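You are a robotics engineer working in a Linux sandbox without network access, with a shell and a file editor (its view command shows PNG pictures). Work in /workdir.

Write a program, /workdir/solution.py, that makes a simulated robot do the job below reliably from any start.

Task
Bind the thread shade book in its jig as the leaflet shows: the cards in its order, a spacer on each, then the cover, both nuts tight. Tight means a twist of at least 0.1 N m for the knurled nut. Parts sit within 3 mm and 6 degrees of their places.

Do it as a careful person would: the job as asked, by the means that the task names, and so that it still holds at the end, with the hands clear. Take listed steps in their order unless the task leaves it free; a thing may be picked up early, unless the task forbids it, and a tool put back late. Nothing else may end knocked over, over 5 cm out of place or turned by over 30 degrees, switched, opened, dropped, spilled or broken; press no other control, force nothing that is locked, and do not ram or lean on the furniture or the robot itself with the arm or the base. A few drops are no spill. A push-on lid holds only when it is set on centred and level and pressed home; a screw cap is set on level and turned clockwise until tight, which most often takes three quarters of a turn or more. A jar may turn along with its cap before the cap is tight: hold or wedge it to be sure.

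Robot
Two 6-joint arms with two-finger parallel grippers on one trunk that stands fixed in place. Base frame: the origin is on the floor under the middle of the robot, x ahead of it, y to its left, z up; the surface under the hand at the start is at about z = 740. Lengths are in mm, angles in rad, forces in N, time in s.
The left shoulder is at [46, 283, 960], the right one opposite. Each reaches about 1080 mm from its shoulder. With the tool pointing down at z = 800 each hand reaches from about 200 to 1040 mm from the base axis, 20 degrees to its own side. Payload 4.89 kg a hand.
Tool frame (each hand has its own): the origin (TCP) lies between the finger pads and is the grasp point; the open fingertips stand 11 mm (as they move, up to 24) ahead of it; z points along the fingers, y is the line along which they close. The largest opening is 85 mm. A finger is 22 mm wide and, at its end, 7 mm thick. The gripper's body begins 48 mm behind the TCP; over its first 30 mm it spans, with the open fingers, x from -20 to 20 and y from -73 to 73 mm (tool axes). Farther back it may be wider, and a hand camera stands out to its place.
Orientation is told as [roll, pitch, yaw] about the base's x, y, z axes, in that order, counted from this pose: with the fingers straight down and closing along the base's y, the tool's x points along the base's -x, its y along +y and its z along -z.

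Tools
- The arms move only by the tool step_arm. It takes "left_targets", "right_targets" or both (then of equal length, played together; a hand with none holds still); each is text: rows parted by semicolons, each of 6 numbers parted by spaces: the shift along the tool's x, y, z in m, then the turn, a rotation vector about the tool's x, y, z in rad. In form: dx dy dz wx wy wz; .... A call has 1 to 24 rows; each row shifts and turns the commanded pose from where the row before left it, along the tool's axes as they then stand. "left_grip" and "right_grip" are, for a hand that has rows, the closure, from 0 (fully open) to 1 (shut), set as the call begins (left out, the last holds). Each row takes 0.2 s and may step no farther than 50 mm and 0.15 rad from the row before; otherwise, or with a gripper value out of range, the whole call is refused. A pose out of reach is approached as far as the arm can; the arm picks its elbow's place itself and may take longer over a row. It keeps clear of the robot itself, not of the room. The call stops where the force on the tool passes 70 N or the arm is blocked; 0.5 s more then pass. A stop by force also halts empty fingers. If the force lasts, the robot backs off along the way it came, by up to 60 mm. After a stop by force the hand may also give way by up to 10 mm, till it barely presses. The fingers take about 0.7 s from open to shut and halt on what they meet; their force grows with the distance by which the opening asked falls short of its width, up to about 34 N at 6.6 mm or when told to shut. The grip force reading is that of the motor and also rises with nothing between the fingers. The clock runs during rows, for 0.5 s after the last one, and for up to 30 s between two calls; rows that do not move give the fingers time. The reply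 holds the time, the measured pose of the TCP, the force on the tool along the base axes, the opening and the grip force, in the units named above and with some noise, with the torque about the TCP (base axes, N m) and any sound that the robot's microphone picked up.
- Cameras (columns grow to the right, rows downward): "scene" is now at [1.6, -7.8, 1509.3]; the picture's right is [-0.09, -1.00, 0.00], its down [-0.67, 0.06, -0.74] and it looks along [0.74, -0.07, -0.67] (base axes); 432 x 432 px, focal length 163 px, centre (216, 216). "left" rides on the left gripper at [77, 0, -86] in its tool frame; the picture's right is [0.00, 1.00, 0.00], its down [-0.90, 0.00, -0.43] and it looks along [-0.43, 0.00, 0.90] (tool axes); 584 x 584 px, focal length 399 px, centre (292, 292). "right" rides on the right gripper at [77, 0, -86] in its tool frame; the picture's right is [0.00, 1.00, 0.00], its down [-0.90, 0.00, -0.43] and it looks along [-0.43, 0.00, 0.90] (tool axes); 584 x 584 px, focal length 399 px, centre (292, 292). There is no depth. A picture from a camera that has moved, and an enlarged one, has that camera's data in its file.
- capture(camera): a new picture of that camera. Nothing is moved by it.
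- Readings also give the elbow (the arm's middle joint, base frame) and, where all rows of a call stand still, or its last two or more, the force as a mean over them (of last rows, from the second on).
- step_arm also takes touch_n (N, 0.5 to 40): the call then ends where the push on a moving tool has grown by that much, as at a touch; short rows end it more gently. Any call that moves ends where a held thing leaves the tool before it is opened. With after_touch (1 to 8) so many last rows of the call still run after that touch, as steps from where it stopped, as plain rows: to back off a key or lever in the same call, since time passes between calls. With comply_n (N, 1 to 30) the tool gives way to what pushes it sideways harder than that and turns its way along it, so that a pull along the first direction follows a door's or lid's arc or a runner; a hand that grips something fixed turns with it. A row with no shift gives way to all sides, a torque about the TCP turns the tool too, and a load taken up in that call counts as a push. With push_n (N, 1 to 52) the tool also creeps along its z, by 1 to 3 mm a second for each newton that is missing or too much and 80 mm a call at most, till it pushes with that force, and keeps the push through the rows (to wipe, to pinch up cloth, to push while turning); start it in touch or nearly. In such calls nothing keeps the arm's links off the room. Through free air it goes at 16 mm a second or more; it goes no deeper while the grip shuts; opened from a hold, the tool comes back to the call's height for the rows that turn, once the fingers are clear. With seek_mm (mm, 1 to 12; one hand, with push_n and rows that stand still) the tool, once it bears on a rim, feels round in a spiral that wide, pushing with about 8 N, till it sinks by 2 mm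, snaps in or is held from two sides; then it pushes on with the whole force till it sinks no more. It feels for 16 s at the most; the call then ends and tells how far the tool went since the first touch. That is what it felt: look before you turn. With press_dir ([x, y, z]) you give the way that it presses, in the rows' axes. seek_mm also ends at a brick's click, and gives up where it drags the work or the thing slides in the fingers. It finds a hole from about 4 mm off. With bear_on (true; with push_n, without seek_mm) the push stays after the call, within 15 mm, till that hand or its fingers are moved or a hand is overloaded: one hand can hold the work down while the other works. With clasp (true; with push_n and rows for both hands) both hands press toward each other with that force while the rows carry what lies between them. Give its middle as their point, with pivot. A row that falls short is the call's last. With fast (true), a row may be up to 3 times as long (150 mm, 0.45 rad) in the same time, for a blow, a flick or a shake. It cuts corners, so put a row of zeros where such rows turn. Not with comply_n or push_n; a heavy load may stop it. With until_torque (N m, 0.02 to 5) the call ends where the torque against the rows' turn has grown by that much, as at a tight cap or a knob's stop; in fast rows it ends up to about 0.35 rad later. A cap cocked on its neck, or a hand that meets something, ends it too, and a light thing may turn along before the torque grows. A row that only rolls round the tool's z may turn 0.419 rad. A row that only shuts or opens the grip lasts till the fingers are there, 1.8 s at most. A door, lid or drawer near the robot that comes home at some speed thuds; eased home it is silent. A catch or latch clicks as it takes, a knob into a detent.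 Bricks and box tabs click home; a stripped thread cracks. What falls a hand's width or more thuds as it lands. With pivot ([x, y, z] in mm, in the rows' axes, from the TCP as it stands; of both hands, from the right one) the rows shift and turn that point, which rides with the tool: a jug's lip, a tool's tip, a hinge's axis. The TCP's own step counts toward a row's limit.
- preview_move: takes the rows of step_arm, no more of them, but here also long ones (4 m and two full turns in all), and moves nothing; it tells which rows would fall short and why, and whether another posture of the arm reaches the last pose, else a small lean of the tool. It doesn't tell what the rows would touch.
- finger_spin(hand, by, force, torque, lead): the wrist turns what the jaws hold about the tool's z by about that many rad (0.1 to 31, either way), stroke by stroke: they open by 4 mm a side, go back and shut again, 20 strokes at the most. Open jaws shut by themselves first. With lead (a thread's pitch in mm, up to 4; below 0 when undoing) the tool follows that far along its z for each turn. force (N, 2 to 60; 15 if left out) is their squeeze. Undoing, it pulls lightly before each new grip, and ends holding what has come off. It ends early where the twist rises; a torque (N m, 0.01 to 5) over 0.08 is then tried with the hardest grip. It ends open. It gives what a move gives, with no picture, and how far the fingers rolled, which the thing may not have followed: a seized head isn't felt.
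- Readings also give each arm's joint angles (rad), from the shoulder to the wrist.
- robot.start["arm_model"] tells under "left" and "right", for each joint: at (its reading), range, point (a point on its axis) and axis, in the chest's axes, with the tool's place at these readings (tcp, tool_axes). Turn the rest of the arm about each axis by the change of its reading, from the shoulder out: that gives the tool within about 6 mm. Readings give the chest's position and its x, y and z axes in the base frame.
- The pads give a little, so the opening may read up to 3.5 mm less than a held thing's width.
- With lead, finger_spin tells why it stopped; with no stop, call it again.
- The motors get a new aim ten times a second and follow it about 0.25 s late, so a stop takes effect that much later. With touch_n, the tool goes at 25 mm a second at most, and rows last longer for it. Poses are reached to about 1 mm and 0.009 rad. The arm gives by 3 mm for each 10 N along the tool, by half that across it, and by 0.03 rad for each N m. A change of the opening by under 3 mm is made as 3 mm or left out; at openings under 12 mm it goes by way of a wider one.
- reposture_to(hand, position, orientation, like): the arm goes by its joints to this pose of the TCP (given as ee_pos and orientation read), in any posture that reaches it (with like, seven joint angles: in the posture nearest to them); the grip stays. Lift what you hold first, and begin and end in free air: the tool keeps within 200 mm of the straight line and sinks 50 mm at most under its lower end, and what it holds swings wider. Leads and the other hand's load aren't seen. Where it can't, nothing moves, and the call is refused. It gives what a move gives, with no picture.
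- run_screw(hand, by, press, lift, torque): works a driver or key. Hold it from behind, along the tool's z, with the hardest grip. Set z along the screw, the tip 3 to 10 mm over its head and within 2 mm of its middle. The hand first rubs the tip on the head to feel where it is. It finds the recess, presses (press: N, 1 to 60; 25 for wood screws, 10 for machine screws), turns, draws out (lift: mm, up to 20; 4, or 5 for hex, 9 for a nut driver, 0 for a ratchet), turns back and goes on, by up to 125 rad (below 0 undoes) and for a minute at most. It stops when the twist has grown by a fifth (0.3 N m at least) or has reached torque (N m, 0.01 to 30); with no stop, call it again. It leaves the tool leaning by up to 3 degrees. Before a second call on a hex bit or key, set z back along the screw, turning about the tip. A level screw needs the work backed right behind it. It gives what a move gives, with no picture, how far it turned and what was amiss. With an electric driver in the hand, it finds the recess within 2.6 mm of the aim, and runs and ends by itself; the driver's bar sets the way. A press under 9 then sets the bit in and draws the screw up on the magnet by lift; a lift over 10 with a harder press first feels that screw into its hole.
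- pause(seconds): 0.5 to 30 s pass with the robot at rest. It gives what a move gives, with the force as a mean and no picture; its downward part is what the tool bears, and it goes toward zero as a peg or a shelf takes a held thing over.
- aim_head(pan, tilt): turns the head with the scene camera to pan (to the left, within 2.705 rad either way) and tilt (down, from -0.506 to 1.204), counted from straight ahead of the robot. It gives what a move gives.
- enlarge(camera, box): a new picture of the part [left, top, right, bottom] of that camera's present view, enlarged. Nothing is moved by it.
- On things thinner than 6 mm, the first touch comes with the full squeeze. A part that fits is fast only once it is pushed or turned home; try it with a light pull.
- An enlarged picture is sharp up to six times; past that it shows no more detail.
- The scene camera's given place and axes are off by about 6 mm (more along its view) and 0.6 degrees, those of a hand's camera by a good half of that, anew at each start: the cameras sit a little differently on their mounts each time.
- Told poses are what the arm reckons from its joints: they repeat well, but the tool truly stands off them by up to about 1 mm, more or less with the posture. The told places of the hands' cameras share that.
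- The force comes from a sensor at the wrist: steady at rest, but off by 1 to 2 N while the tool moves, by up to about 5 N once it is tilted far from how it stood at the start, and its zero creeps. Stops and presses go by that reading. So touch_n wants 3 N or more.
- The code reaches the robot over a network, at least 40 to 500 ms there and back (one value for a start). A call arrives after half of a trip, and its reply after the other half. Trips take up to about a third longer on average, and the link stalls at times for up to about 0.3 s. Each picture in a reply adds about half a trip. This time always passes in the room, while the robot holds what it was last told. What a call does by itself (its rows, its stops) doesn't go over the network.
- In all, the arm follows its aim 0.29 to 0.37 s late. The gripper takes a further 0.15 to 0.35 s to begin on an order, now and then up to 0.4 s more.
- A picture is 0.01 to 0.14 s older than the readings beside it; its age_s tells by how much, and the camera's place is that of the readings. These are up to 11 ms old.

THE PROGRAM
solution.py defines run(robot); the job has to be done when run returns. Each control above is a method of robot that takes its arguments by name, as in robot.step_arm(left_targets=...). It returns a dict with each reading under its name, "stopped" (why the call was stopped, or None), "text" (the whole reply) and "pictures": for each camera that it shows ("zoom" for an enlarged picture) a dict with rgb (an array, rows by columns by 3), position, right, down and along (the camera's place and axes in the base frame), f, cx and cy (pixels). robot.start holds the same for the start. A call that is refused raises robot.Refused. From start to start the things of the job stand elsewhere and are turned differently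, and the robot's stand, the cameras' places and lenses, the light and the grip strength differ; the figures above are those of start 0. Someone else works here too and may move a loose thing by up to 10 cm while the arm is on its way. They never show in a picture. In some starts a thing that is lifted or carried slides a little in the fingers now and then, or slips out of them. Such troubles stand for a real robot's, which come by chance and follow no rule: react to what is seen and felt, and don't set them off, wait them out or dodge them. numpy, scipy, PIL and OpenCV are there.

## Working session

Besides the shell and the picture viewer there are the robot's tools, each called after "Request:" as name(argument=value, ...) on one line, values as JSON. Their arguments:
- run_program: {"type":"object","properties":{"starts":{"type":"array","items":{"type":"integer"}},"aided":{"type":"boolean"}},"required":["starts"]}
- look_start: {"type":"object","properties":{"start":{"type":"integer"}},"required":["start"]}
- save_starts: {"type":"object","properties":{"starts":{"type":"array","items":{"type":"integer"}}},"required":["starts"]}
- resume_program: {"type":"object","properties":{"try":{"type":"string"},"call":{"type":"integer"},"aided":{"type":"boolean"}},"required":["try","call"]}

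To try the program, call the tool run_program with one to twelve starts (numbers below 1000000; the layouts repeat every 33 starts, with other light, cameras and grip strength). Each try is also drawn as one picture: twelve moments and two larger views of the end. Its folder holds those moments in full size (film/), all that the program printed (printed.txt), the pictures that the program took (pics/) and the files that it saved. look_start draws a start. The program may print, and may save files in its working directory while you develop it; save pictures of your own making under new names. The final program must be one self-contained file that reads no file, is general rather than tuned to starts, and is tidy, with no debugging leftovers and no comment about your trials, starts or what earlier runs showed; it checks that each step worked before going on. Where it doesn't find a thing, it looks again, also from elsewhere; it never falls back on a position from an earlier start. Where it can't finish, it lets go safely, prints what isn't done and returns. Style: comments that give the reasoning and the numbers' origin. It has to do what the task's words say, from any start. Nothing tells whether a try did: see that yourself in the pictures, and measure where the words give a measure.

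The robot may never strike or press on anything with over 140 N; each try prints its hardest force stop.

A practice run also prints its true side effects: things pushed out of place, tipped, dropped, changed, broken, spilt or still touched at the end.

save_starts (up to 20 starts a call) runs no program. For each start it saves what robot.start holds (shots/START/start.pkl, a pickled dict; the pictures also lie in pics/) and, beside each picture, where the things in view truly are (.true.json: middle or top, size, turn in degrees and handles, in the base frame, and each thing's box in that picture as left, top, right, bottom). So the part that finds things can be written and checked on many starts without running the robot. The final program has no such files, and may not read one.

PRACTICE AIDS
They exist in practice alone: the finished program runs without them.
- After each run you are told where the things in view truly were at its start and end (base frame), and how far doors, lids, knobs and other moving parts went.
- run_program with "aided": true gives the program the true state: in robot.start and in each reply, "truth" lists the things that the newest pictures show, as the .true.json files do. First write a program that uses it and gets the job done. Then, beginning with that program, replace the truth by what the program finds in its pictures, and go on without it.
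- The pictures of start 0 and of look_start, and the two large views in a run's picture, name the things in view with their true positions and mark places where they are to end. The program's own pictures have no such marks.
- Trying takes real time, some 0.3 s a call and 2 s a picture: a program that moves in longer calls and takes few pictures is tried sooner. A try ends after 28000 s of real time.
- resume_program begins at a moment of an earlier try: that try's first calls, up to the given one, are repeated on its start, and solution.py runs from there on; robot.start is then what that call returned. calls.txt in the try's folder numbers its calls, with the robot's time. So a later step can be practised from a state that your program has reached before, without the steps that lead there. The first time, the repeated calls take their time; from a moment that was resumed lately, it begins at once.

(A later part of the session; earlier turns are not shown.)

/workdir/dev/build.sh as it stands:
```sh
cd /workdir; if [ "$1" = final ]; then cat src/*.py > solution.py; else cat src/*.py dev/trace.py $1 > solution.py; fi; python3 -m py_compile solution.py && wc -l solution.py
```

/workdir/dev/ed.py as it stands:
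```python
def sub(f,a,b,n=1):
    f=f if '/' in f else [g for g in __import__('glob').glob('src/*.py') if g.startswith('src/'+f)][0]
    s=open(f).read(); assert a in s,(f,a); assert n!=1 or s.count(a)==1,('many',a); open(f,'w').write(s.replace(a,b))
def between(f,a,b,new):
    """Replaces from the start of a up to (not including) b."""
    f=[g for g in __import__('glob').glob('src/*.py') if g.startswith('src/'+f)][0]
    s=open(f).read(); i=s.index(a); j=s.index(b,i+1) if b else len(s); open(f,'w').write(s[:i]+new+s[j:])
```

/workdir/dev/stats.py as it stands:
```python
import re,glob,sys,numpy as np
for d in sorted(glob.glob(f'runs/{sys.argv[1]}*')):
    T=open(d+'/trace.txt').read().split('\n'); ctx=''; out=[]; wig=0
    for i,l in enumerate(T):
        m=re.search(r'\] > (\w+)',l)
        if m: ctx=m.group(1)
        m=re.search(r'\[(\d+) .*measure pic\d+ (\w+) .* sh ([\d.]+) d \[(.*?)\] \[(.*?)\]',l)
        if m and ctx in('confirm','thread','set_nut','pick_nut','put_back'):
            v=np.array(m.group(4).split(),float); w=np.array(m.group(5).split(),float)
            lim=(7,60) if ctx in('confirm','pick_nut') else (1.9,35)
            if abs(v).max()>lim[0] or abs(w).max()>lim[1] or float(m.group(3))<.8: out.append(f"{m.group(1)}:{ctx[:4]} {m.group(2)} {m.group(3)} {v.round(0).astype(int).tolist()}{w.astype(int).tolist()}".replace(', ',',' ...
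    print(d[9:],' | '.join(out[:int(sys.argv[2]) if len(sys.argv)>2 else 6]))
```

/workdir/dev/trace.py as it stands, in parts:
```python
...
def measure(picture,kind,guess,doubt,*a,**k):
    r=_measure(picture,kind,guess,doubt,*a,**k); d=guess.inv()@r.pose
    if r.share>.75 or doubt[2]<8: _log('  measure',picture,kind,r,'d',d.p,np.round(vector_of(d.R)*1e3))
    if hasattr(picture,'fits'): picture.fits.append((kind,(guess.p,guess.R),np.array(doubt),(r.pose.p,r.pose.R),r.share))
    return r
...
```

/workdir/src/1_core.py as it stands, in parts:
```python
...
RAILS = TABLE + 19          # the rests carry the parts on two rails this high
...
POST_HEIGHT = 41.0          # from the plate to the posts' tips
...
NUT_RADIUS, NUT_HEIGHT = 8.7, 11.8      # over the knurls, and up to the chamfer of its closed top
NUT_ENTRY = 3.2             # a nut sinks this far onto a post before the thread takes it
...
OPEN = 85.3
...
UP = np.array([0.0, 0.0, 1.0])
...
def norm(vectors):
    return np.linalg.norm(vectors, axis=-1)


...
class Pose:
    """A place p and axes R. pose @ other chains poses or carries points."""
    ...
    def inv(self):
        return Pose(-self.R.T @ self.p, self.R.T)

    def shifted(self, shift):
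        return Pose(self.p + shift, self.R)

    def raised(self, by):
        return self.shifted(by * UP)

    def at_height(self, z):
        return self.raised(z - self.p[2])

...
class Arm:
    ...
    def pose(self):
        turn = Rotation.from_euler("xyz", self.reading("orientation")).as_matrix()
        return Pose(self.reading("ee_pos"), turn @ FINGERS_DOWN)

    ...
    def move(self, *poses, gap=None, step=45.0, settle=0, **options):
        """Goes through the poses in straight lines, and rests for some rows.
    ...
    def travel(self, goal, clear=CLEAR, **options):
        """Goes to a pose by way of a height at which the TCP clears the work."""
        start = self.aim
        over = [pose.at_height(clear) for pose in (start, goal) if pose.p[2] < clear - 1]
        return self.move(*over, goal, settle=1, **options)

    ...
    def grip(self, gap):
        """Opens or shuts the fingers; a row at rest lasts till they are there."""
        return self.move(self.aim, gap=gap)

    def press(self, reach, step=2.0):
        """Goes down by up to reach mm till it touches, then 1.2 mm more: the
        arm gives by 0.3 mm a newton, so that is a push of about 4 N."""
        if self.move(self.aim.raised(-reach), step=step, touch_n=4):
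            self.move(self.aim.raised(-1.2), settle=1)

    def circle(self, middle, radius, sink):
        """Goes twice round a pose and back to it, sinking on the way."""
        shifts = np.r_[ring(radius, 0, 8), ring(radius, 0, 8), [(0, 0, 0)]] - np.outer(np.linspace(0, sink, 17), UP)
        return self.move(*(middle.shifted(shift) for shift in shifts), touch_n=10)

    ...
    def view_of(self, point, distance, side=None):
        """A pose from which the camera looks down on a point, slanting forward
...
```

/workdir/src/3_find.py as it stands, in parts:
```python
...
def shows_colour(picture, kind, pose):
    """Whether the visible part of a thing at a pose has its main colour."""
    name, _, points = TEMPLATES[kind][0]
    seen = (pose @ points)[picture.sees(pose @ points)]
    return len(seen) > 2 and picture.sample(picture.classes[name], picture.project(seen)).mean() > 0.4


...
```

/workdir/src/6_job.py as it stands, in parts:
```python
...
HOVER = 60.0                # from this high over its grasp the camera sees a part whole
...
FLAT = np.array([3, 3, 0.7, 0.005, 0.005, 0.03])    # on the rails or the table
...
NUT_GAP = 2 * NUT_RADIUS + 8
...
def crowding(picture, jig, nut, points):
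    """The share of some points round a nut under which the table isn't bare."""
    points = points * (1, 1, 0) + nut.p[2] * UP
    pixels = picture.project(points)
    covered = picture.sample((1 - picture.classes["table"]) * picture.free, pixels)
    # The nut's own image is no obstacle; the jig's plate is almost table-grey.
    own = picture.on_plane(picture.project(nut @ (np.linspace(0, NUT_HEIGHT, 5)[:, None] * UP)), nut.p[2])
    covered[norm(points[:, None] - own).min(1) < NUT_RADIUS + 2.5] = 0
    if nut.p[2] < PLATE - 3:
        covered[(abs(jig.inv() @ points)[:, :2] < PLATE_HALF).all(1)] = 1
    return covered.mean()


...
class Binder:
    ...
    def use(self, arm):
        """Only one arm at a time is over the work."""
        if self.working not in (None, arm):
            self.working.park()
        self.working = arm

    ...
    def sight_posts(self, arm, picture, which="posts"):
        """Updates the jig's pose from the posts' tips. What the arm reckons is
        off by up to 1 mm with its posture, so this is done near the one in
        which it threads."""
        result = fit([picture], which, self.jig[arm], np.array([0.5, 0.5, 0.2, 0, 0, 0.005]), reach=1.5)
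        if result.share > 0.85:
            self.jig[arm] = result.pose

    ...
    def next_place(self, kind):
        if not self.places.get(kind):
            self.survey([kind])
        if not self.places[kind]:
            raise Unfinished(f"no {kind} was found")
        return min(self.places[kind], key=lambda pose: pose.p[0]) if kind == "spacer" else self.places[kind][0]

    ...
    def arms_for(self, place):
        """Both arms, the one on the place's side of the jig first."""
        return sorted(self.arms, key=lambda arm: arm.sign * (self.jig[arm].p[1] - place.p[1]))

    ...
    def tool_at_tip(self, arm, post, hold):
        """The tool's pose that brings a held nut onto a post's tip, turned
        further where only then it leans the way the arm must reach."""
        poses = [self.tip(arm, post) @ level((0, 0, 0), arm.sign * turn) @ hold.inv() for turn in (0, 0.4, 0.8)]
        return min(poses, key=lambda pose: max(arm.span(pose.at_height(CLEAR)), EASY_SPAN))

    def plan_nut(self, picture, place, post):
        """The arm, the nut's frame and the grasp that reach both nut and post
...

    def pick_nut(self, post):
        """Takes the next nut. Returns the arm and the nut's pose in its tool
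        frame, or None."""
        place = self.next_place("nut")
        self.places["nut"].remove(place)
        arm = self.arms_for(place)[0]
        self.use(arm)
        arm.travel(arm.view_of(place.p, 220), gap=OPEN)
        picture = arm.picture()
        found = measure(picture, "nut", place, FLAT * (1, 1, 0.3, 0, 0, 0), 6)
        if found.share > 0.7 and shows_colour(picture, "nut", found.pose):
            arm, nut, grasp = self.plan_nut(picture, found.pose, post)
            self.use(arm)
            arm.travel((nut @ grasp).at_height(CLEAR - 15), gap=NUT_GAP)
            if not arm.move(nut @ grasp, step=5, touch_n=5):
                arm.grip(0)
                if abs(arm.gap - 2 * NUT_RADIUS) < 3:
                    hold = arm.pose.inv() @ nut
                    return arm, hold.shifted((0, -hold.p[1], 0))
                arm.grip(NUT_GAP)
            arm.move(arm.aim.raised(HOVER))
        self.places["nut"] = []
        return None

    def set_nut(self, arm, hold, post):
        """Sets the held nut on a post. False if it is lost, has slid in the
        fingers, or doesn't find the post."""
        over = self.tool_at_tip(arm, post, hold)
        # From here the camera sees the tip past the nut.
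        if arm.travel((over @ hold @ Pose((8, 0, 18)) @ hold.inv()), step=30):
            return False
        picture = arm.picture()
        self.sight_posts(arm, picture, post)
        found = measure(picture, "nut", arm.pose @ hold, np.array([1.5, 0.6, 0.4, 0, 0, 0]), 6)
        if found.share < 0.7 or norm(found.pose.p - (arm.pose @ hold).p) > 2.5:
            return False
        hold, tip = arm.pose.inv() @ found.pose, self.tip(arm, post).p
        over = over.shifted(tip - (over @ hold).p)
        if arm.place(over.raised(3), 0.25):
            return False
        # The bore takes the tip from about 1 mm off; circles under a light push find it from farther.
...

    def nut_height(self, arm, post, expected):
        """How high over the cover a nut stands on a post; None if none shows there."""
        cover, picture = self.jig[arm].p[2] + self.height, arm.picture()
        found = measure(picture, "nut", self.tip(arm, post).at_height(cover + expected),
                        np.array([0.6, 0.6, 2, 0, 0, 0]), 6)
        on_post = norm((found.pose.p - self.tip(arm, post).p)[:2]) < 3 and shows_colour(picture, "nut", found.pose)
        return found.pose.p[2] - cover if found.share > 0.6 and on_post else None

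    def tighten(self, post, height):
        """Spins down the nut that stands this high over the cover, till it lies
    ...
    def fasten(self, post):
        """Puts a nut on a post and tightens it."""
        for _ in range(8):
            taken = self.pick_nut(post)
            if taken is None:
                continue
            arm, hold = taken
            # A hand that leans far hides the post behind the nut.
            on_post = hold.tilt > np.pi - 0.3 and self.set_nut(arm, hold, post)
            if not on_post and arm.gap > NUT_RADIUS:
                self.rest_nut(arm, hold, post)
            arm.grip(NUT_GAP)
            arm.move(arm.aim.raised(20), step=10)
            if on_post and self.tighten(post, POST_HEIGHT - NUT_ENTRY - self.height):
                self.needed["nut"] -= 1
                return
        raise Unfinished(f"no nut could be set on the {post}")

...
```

View /tmp/m.png

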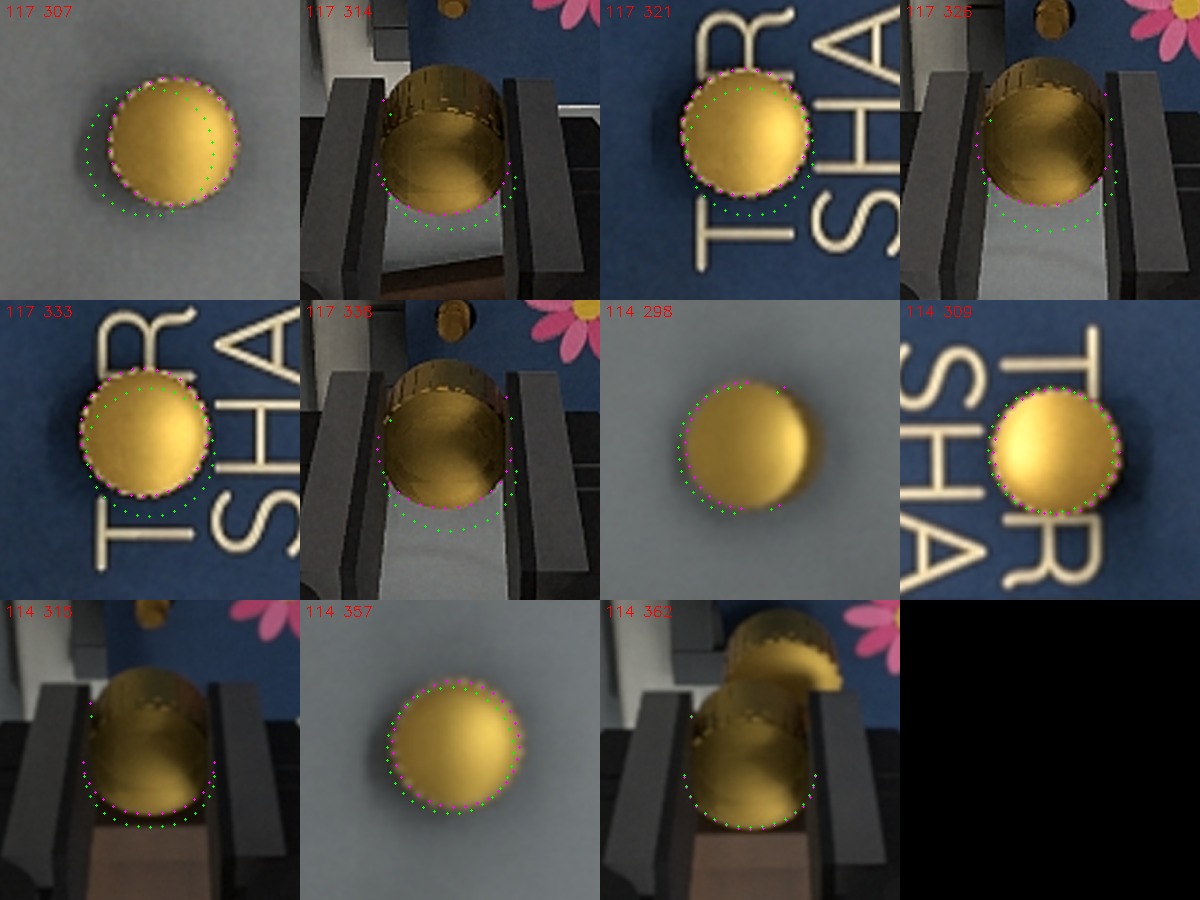

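```bash
cd /workdir && for d in runs/018* runs/020*; do echo -n "$(basename $d): "; awk '/> set_nut/{f=1; h=$6" "$8} f&&/measure.* nut/{ $1=$2=$3=$4=$5=$6=$7=$8=""; printf "%s |", $0; f=0}' $d/trace.txt | sed 's/\[0. 0. 0.\]//g; s/  */ /g'; echo; done | cut -c1-250; python3 dev/stats.py 020 | cut -c1-330
```

```text
018_start34:  sh 1.00 d [-0.9 -0.1 -0.1] | sh 0.91 d [ 0.5 -0.8 -0.2] |
018_start36:  sh 0.91 d [-0.3 -0.5 -0.3] | sh 1.00 d [ 0. -0.8 -0.2] |
018_start40:  sh 1.00 d [ 0. 0.8 -0. ] | sh 0.91 d [-0.3 0.3 -0.1] |
018_start41:  sh 0.91 d [-0.6 -0.6 -0.3] | sh 1.00 d [-0.1 -0.3 -0.1] |
018_start48:  sh 0.90 d [ 0.4 0.3 -1.7] | sh 1.00 d [-0.2 0.3 0. ] |
018_start54:  sh 0.90 d [-0.6 -0.6 -0.2] | sh 1.00 d [ 0.2 -0.9 -0.4] |
018_start56:  sh 1.00 d [-0.8 0.3 -0.1] | sh 1.00 d [-1. 0.3 -0.1] |
018_start61: 
020_start100:  sh 1.00 d [ 0.1 0.5 -0.1] | sh 0.90 d [1.4 0.2 0. ] |
020_start103:  sh 1.00 d [-0.2 0. -0. ] | sh 1.00 d [ 0.3 0.3 -0. ] |
020_start108:  sh 0.90 d [-0.8 -0.6 -0.2] | sh 1.00 d [ 0.7 -0.8 -0.1] |
020_start114:  sh 0.90 d [-2.1 -0.1 -0.2] | sh 1.00 d [0.2 0. 0. ] | sh 1.00 d [ 2. -0.2 0.1] | sh 1.00 d [-0. 0. -0.1] |
020_start116:  sh 1.00 d [-0.2 0.2 -0. ] | sh 0.90 d [-0.2 -0.4 0. ] |
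020_start117:  sh 1.00 d [-2.3 -0.9 -0.2] | sh 0.90 d [-3.6 -0.8 -0.2] | sh 0.90 d [-3.2 -0.7 -0.2] | sh 0.83 d [-3.6 -1. -0.3] | sh 0.91 d [-2.7 -1.3 -0.3] | sh 1.00 d [-4. -0.8 -0.3] | sh 0.91 d [-2.5 -0.9 -0.3] | sh 0.91 d [-0.8 0.1 -0.2] |
020_start120:  sh 1.00 d [-0.4 0.5 -0.1] | sh 1.00 d [-0. 0. -0.1] |
020_start127:  sh 1.00 d [ 0. -0.4 -0. ] | sh 0.90 d [-0.3 -0.6 -0.1] |
start100 107:thre yellow 0.88 [0,0,-2][-2,60,5]
start103 68:thre red 0.77 [0,0,0][4,7,1] | 84:thre spacer 0.91 [0,0,-2][-95,7,-5] | 206:thre spacer 0.97 [0,0,-1][-73,36,-5] | 230:thre purple 0.77 [0,0,0][3,14,-2]
start108 
start114 223:thre spacer 0.86 [-1,0,1][-14,62,1] | 315:set_ nut 0.90 [-2,0,0][0,0,0] | 338:pick nut 0.59 [-5,-3,0][0,0,0] | 371:pick nut 0.75 [-2,-2,0][0,0,0] | 389:set_ nut 1.00 [2,0,0][0,0,0] | 414:pick nut 0.75 [-1,2,0][0,0,0]
start116 83:thre spacer 0.94 [0,0,-2][-56,1,-17] | 161:thre spacer 0.94 [0,-1,0][55,-22,-9] | 285:thre spacer 0.89 [0,-1,0][49,1,-4]
start117 90:thre spacer 0.84 [0,0,0][-10,-52,2] | 197:thre blue 0.90 [0,0,1][-68,4,-5] | 290:thre cover 0.94 [1,0,-4][118,-4,-11] | 314:set_ nut 1.00 [-2,-1,0][0,0,0] | 326:set_ nut 0.90 [-4,-1,0][0,0,0] | 338:set_ nut 0.90 [-3,-1,0][0,0,0]
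start120 81:thre spacer 0.90 [0,0,-2][-84,-8,-4] | 145:thre green 0.91 [0,0,-2][-83,25,-1] | 239:thre purple 0.94 [0,0,-1][-45,17,-3]
start127 87:thre spacer 0.95 [1,0,-26][1,-13,-1] | 267:thre spacer 0.94 [0,0,0][7,44,1]
```

```bash
cd /workdir && awk '/> set_nut/{n++} n>=8' runs/020_start117/trace.txt | grep -v 'measure.*sh 0.[0-5]' | head -30 | cut -c1-165; grep -E '< calibrate' runs/020_start117/trace.txt | cut -c1-200;  awk '/\[86 /{f=1} f' runs/020_start127/trace.txt | head -22 | cut -c1-165
```

```text
[402 706] > set_nut R <-3.8,0.0,29.3 y0.002 t2.946> left post
[405 716]   sight R pic405 <811.5,29.3,749.6 y0.001 t0.000> 
[405 716]   measure pic405 nut <831.1,71.7,808.4 y-1.564 t0.003> sh 0.91 d [-0.8  0.1 -0.2] [0. 0. 0.]
[410 723]    step_arm r (832.00,76.10,821.60) F (-0.10,-0.50,0.20) gap 16.80 STOP stopped in row 6 (right hand): the force on the tool changed by as much as 
[412 728]    step_arm r (831.70,77.00,819.60) F (-0.50,2.90,-0.90) gap 16.80 
[413 730]    step_arm r (831.50,77.30,817.90) F (-0.20,0.50,-0.20) gap 16.80 STOP stopped in row 5 (right hand): the force on the tool changed by as much as 
[415 735]    step_arm r (831.20,77.10,817.80) F (-0.70,4.90,1.40) gap 16.80 
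[416 736]    step_arm r (831.00,77.00,817.80) F (0.90,3.10,0.40) gap 16.80 STOP stopped in row 4 (right hand): the force on the tool changed by as much as 
[418 742]    step_arm r (831.90,76.90,817.80) F (0.90,5.00,2.50) gap 16.80 
[419 743]    step_arm r (831.60,76.90,817.90) F (0.30,2.50,0.00) gap 16.80 STOP stopped in row 4 (right hand): the force on the tool changed by as much as 
[420 744] < set_nut False
[420 744] > rest_nut R <-3.8,0.0,29.3 y0.002 t2.946> left post
[421 746]    step_arm r (811.90,25.10,826.70) F (-0.40,-0.70,-0.50) gap 0.00 STOP stopped in row 6 (right hand): the held thing left the tool; the commanded 
[422 749]    step_arm r (811.90,25.20,808.20) F (0.40,-0.10,-0.30) gap 0.00 STOP stopped in row 10 (right hand): the force on the tool changed by as much as
[423 750] < rest_nut None
[427 757] end
[22 40] < calibrate True {L:<812.3,29.6,749.2 y-0.014 t0.000>} [ 3.1 -7.3  4.3]
[37 69] < calibrate True {L:<812.3,29.6,749.2 y-0.014 t0.000> R:<811.5,29.6,749.4 y0.006 t0.000>} [-1.5 -0.9  4.6]
[86 194]    step_arm r (830.00,112.90,804.30) F (-1.10,0.30,-0.60) gap 0.00 STOP stopped in row 3 (right hand): the held thing left the tool; the commanded 
[87 194]   measure pic87 spacer <830.5,131.0,756.6 y-0.010 t0.017> sh 0.95 d [  0.8  -0.5 -25.6] [  1. -13.  -1.]
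[87 194] < thread False
[89 198] > seated R spacer <830.3,112.5,840.0 y-1.583 t2.790>
[89 198] > feel_top R 756.20
[90 200]    step_arm r (830.20,132.70,820.60) F (-0.90,-0.70,-1.20) gap 0.00 
[91 202]    step_arm r (830.40,132.90,790.50) F (-0.80,-0.20,-0.90) gap 0.00 
[92 204]    step_arm r (830.30,132.60,783.20) F (-1.20,-0.30,-0.10) gap 0.00 STOP stopped in row 7 (right hand): the force on the tool changed by as much as 
[94 207] < feel_top 756.01
[96 209]   sight R pic96 <810.2,130.9,750.3 y-0.013 t0.000> 
[96 209]   measure pic96 spacer <830.3,131.0,755.6 y-0.008 t0.003> sh 0.94 d [-0.3  0.4 -0.7] [2. 2. 5.]
[96 209] < seated True
[96 209] < add None
[96 209] > add yellow
[96 209] > pick yellow
[96 209] > confirm L yellow <981.2,381.8,759.0 y0.234 t0.000> <977.3,398.2,837.5 y1.805 t2.793> 66.00
[99 217]   measure pic99 yellow <981.3,381.6,759.4 y0.238 t0.005> sh 0.97 d [ 0.1 -0.3  0.4] [5. 3. 4.]
[99 217] < confirm <981.3,381.6,759.0 y0.238 t0.000>
[101 220]    step_arm l (977.20,398.50,777.30) F (-0.10,0.60,0.40) gap 66.00 
[102 222]    step_arm l (977.20,398.10,777.50) F (0.10,0.60,0.40) gap 58.00 
[102 222] < pick (L,<9.7,0.0,23.2 y1.574 t2.794>,<981.3,381.6,759.0 y0.238 t0.000>)
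[102 222] > thread L yellow <9.7,0.0,23.2 y1.574 t2.794>
```

```bash
cd /workdir && cat > /tmp/e.py <<'EOF'
exec(open('dev/ed.py').read())
sub('6','''    points = points * (1, 1, 0) + nut.p[2] * UP
''','''    if nut.p[2] > RAILS + 10:       # on the cover, with nothing beside it
        return 0
    points = points * (1, 1, 0) + nut.p[2] * UP
''')
between('6','''    def pick_nut(self, post):''','''    def nut_height(''','''    def pick_nut(self, post):
        """Takes the next nut. Returns the arm and the nut's pose in its tool
        frame, or None."""
        def seen_in(picture, guess):
            found = measure(picture, "nut", guess, FLAT * (1, 1, 0.3, 0, 0, 0), 6)
            return found.pose if found.share > 0.7 and shows_colour(picture, "nut", found.pose) else None

        place = self.next_place("nut")
        others = [other for other in self.places["nut"] if other is not place]
        self.places["nut"] = []     # whatever goes wrong below, they are looked for anew
        arm = self.arms_for(place)[0]
        self.use(arm)
        arm.travel(arm.view_of(place.p, 220), gap=OPEN)
        picture = arm.picture()
        nut = seen_in(picture, place)
        if nut is None:
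            return None
        arm, nut, grasp = self.plan_nut(picture, nut, post)
        self.use(arm)
        # Measured again with the hand turned as it grips, the camera's error drops out.
        arm.travel((nut @ grasp).raised(HOVER), gap=NUT_GAP)
        nut = seen_in(arm.picture(), nut)
        if nut is None:
            return None
        arm.move((nut @ grasp).raised(30))
        if not arm.move(nut @ grasp, step=5, touch_n=5):
            arm.grip(0)
            if abs(arm.gap - 2 * NUT_RADIUS) < 3:
                self.places["nut"] = others
                hold = arm.pose.inv() @ nut
                return arm, hold.shifted((0, -hold.p[1], 0))
            arm.grip(NUT_GAP)
        arm.move(arm.aim.raised(HOVER))
        return None

    def set_nut(self, arm, hold, post):
        """Sets the held nut on a post. False if it is lost, has slid in the
        fingers, or doesn't find the post."""
        over = self.tool_at_tip(arm, post, hold)
        # From here the camera sees the tip past the nut.
        if arm.travel((over @ hold @ Pose((8, 0, 18)) @ hold.inv()), step=30):
            return False
        picture = arm.picture()
        self.sight_posts(arm, picture, post)
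        # A slide down the fingers and one along them look alike, so a nut that slid is gripped anew.
        found = measure(picture, "nut", arm.pose @ hold, np.array([1.5, 0.6, 0.4, 0, 0, 0]), 6)
        if found.share < 0.7 or norm(found.pose.p - (arm.pose @ hold).p) > 1.6:
            return False
        hold, tip = arm.pose.inv() @ found.pose, self.tip(arm, post).p
        over = over.shifted(tip - (over @ hold).p)
        if arm.place(over.raised(3), 0.25):
            return False
        # The bore takes the tip from about 1 mm off; circles under a light push find it from farther.
        for radius in (0.8, 1.6, 2.4, None):
            arm.press(NUT_ENTRY + 5, step=1.5)
            if arm.gap < NUT_RADIUS or (arm.pose @ hold).p[2] < tip[2] - NUT_ENTRY / 2:
                return arm.gap > NUT_RADIUS
            if radius:
                arm.circle(over.at_height(arm.aim.p[2]), radius, 0.5)
        # Lifting a nut that the thread has caught would lift the book. Such a nut won't go sideways.
        eased = arm.aim.raised(1.5)
        arm.move(eased)
        caught = arm.move(eased @ Pose((0, 4, 0)), step=1, touch_n=4)
        arm.move(eased)
        return bool(caught)

    def rest_nut(self, arm, hold, post):
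        """Stands the held nut on the cover, where it can be gripped anew,
        upright. False if it is lost on the way."""
        place = self.jig[arm] @ Pose((0, 0, self.height))
        tool = self.tool_at_tip(arm, post, hold)
        tool = tool.shifted(place.p - (tool @ hold).p)
        if arm.gap < NUT_RADIUS or arm.travel(tool.raised(15), step=30):
            return False
        arm.press(20)
        self.places["nut"].insert(0, place)
        return True

''')
between('6','''            on_post = hold.tilt''','''                self.needed["nut"] -= 1''','''            on_post = hold.tilt > np.pi - 0.3 and self.set_nut(arm, hold, post)
            rested = not on_post and self.rest_nut(arm, hold, post)
            arm.grip(NUT_GAP)
            arm.move(arm.aim.raised(20), step=10)
            # Even a nut that slipped from the fingers may have stayed on the post.
            if not rested and self.tighten(post, POST_HEIGHT - NUT_ENTRY - self.height):
''')
EOF
python3 /tmp/e.py; sh dev/build.sh; sed -n '/def fasten/,/def bind/p' src/6_job.py; grep -E 'finger_spin|nut_height' runs/020_start100/trace.txt | cut -c1-200 | head -40
```

```text
1444 solution.py
    def fasten(self, post):
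        """Puts a nut on a post and tightens it."""
        for _ in range(8):
            taken = self.pick_nut(post)
            if taken is None:
                continue
            arm, hold = taken
            # A hand that leans far hides the post behind the nut.
            on_post = hold.tilt > np.pi - 0.3 and self.set_nut(arm, hold, post)
            rested = not on_post and self.rest_nut(arm, hold, post)
            arm.grip(NUT_GAP)
            arm.move(arm.aim.raised(20), step=10)
            # Even a nut that slipped from the fingers may have stayed on the post.
            if not rested and self.tighten(post, POST_HEIGHT - NUT_ENTRY - self.height):
                self.needed["nut"] -= 1
                return
        raise Unfinished(f"no nut could be set on the {post}")

    def bind(self):
[318 569] > nut_height L left post 4.80
[319 569] < nut_height 4.09
[321 626]    finger_spin l (881.90,80.40,813.80) F (0.30,0.20,0.30) gap 25.60 
[323 691]    finger_spin l (881.20,79.80,809.10) F (0.40,0.60,0.40) gap 25.60 
[325 729]    finger_spin l (881.30,80.00,810.40) F (0.60,0.40,0.20) gap 25.60 STOP the twist at the wrist rose to the torque asked for
[326 730] > nut_height L left post 0
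[327 730] < nut_height -2.44
[344 771] > nut_height R right post 4.80
[345 771] < nut_height 3.74
[347 838]    finger_spin r (880.60,-19.70,813.90) F (-0.20,0.70,0.10) gap 25.60 
[350 904]    finger_spin r (880.60,-20.20,812.30) F (-0.10,0.70,0.00) gap 25.60 
[352 941]    finger_spin r (881.30,-20.90,810.40) F (-0.10,0.40,0.10) gap 25.60 STOP the twist at the wrist rose to the torque asked for
[353 942] > nut_height R right post 0
[354 942] < nut_height -1.69
[356 950] > nut_height L left post 0
[357 950] < nut_height -0.87
[359 965]    finger_spin l (882.00,80.20,811.30) F (0.40,-0.20,0.50) gap 25.60 STOP the twist at the wrist rose to the torque asked for
[360 966] > nut_height L left post 0
[361 966] < nut_height -0.86
```

```bash
cd /workdir && for d in runs/020*; do echo "== $(basename $d)"; grep -E 'SHORT|False|< confirm None|< pick_nut None|> survey|> put_back|> rest_nut|held thing|> draw_nearer' $d/trace.txt | cut -c1-70 | sed 's/^\[\([0-9]*\) [0-9]*\]/\1/; s/  */ /g' | awk '{printf "%s | ", substr($0,1,34)}' | cut -c1-600; echo; done
```

```text
== 020_start100
37 > survey (spacer,cover,red,yell | 221 > draw_nearer purple <1039.5,- | 227 > draw_nearer purple <970.8,-1 | 

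== 020_start103
37 > survey (spacer,cover,red,yell | 

== 020_start108
37 > survey (spacer,cover,red,yell | 224 > draw_nearer purple <963.8,-8 | 

== 020_start114
47 > survey (spacer,cover,red,yell | 301 > rest_nut L <-9.7,0.0,29.2 y- | 330 < set_nut False | 330 > rest_nut L <-0.3,0.0,27.4 y- | 331 step_arm l (812.00,-18.20,824. | 338 < pick_nut None | 338 > survey (nut) | 363 SHORT L <832.3,30.7,821.0 y1.5 | 363 < set_nut False | 363 > rest_nut L <0.2,0.0,27.4 y0. | 364 SHORT L <811.9,-19.1,825.1 y1. | 375 > rest_nut L <-9.1,0.0,28.4 y- | 390 SHORT L <832.1,24.7,820.5 y1.5 | 390 < set_nut False | 390 > rest_nut L <-4.0,0.0,26.9 y- | 391 SHORT L <811.9,-23.3,824.6 y1. | 406 SHORT R <830.9,34.6,822.2 y-1. | 406 < set_nut False | 406 > rest_nut R <-3.8,0.

== 020_start116
37 > survey (spacer,cover,red,yell | 100 > draw_nearer yellow <1036.9,3 | 100 > draw_nearer cover <941.1,315 | 100 > draw_nearer blue <846.2,318. | 107 > draw_nearer yellow <1036.9,3 | 107 > draw_nearer cover <941.1,315 | 113 > draw_nearer yellow <1036.9,3 | 113 > draw_nearer cover <886.2,315 | 119 > draw_nearer yellow <1036.9,3 | 

== 020_start117
37 > survey (spacer,cover,red,yell | 314 < set_nut False | 314 > rest_nut L <0.2,0.0,27.7 y0. | 326 < set_nut False | 326 > rest_nut L <-3.1,0.0,29.3 y0 | 338 < set_nut False | 338 > rest_nut L <-3.2,0.0,29.1 y- | 350 < set_nut False | 350 > rest_nut L <-3.7,0.0,29.2 y0 | 364 < set_nut False | 364 > rest_nut L <0.1,0.0,27.7 y-0 | 376 < set_nut False | 376 > rest_nut L <-0.3,0.0,27.0 y0 | 390 < set_nut False | 390 > rest_nut L <-3.7,0.0,27.4 y- | 420 < set_nut False | 420 > rest_nut R <-3.8,0.0,29.3 y0 | 421 step_arm r (811.90,25.10,826.7 | 

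== 020_start120
37 > survey (spacer,cover,red,yell | 339 > rest_nut L <-10.9,0.0,29.1 y | 349 > rest_nut L <-10.4,0.0,28.5 y | 

== 020_start127
37 > survey (spacer,cover,red,yell | 86 step_arm r (830.00,112.90,804.3 | 87 < thread False | 201 > draw_nearer spacer <968.9,-2 | 251 > draw_nearer spacer <1020.8,- | 329 < pick_nut None | 329 > survey (nut) | 
```

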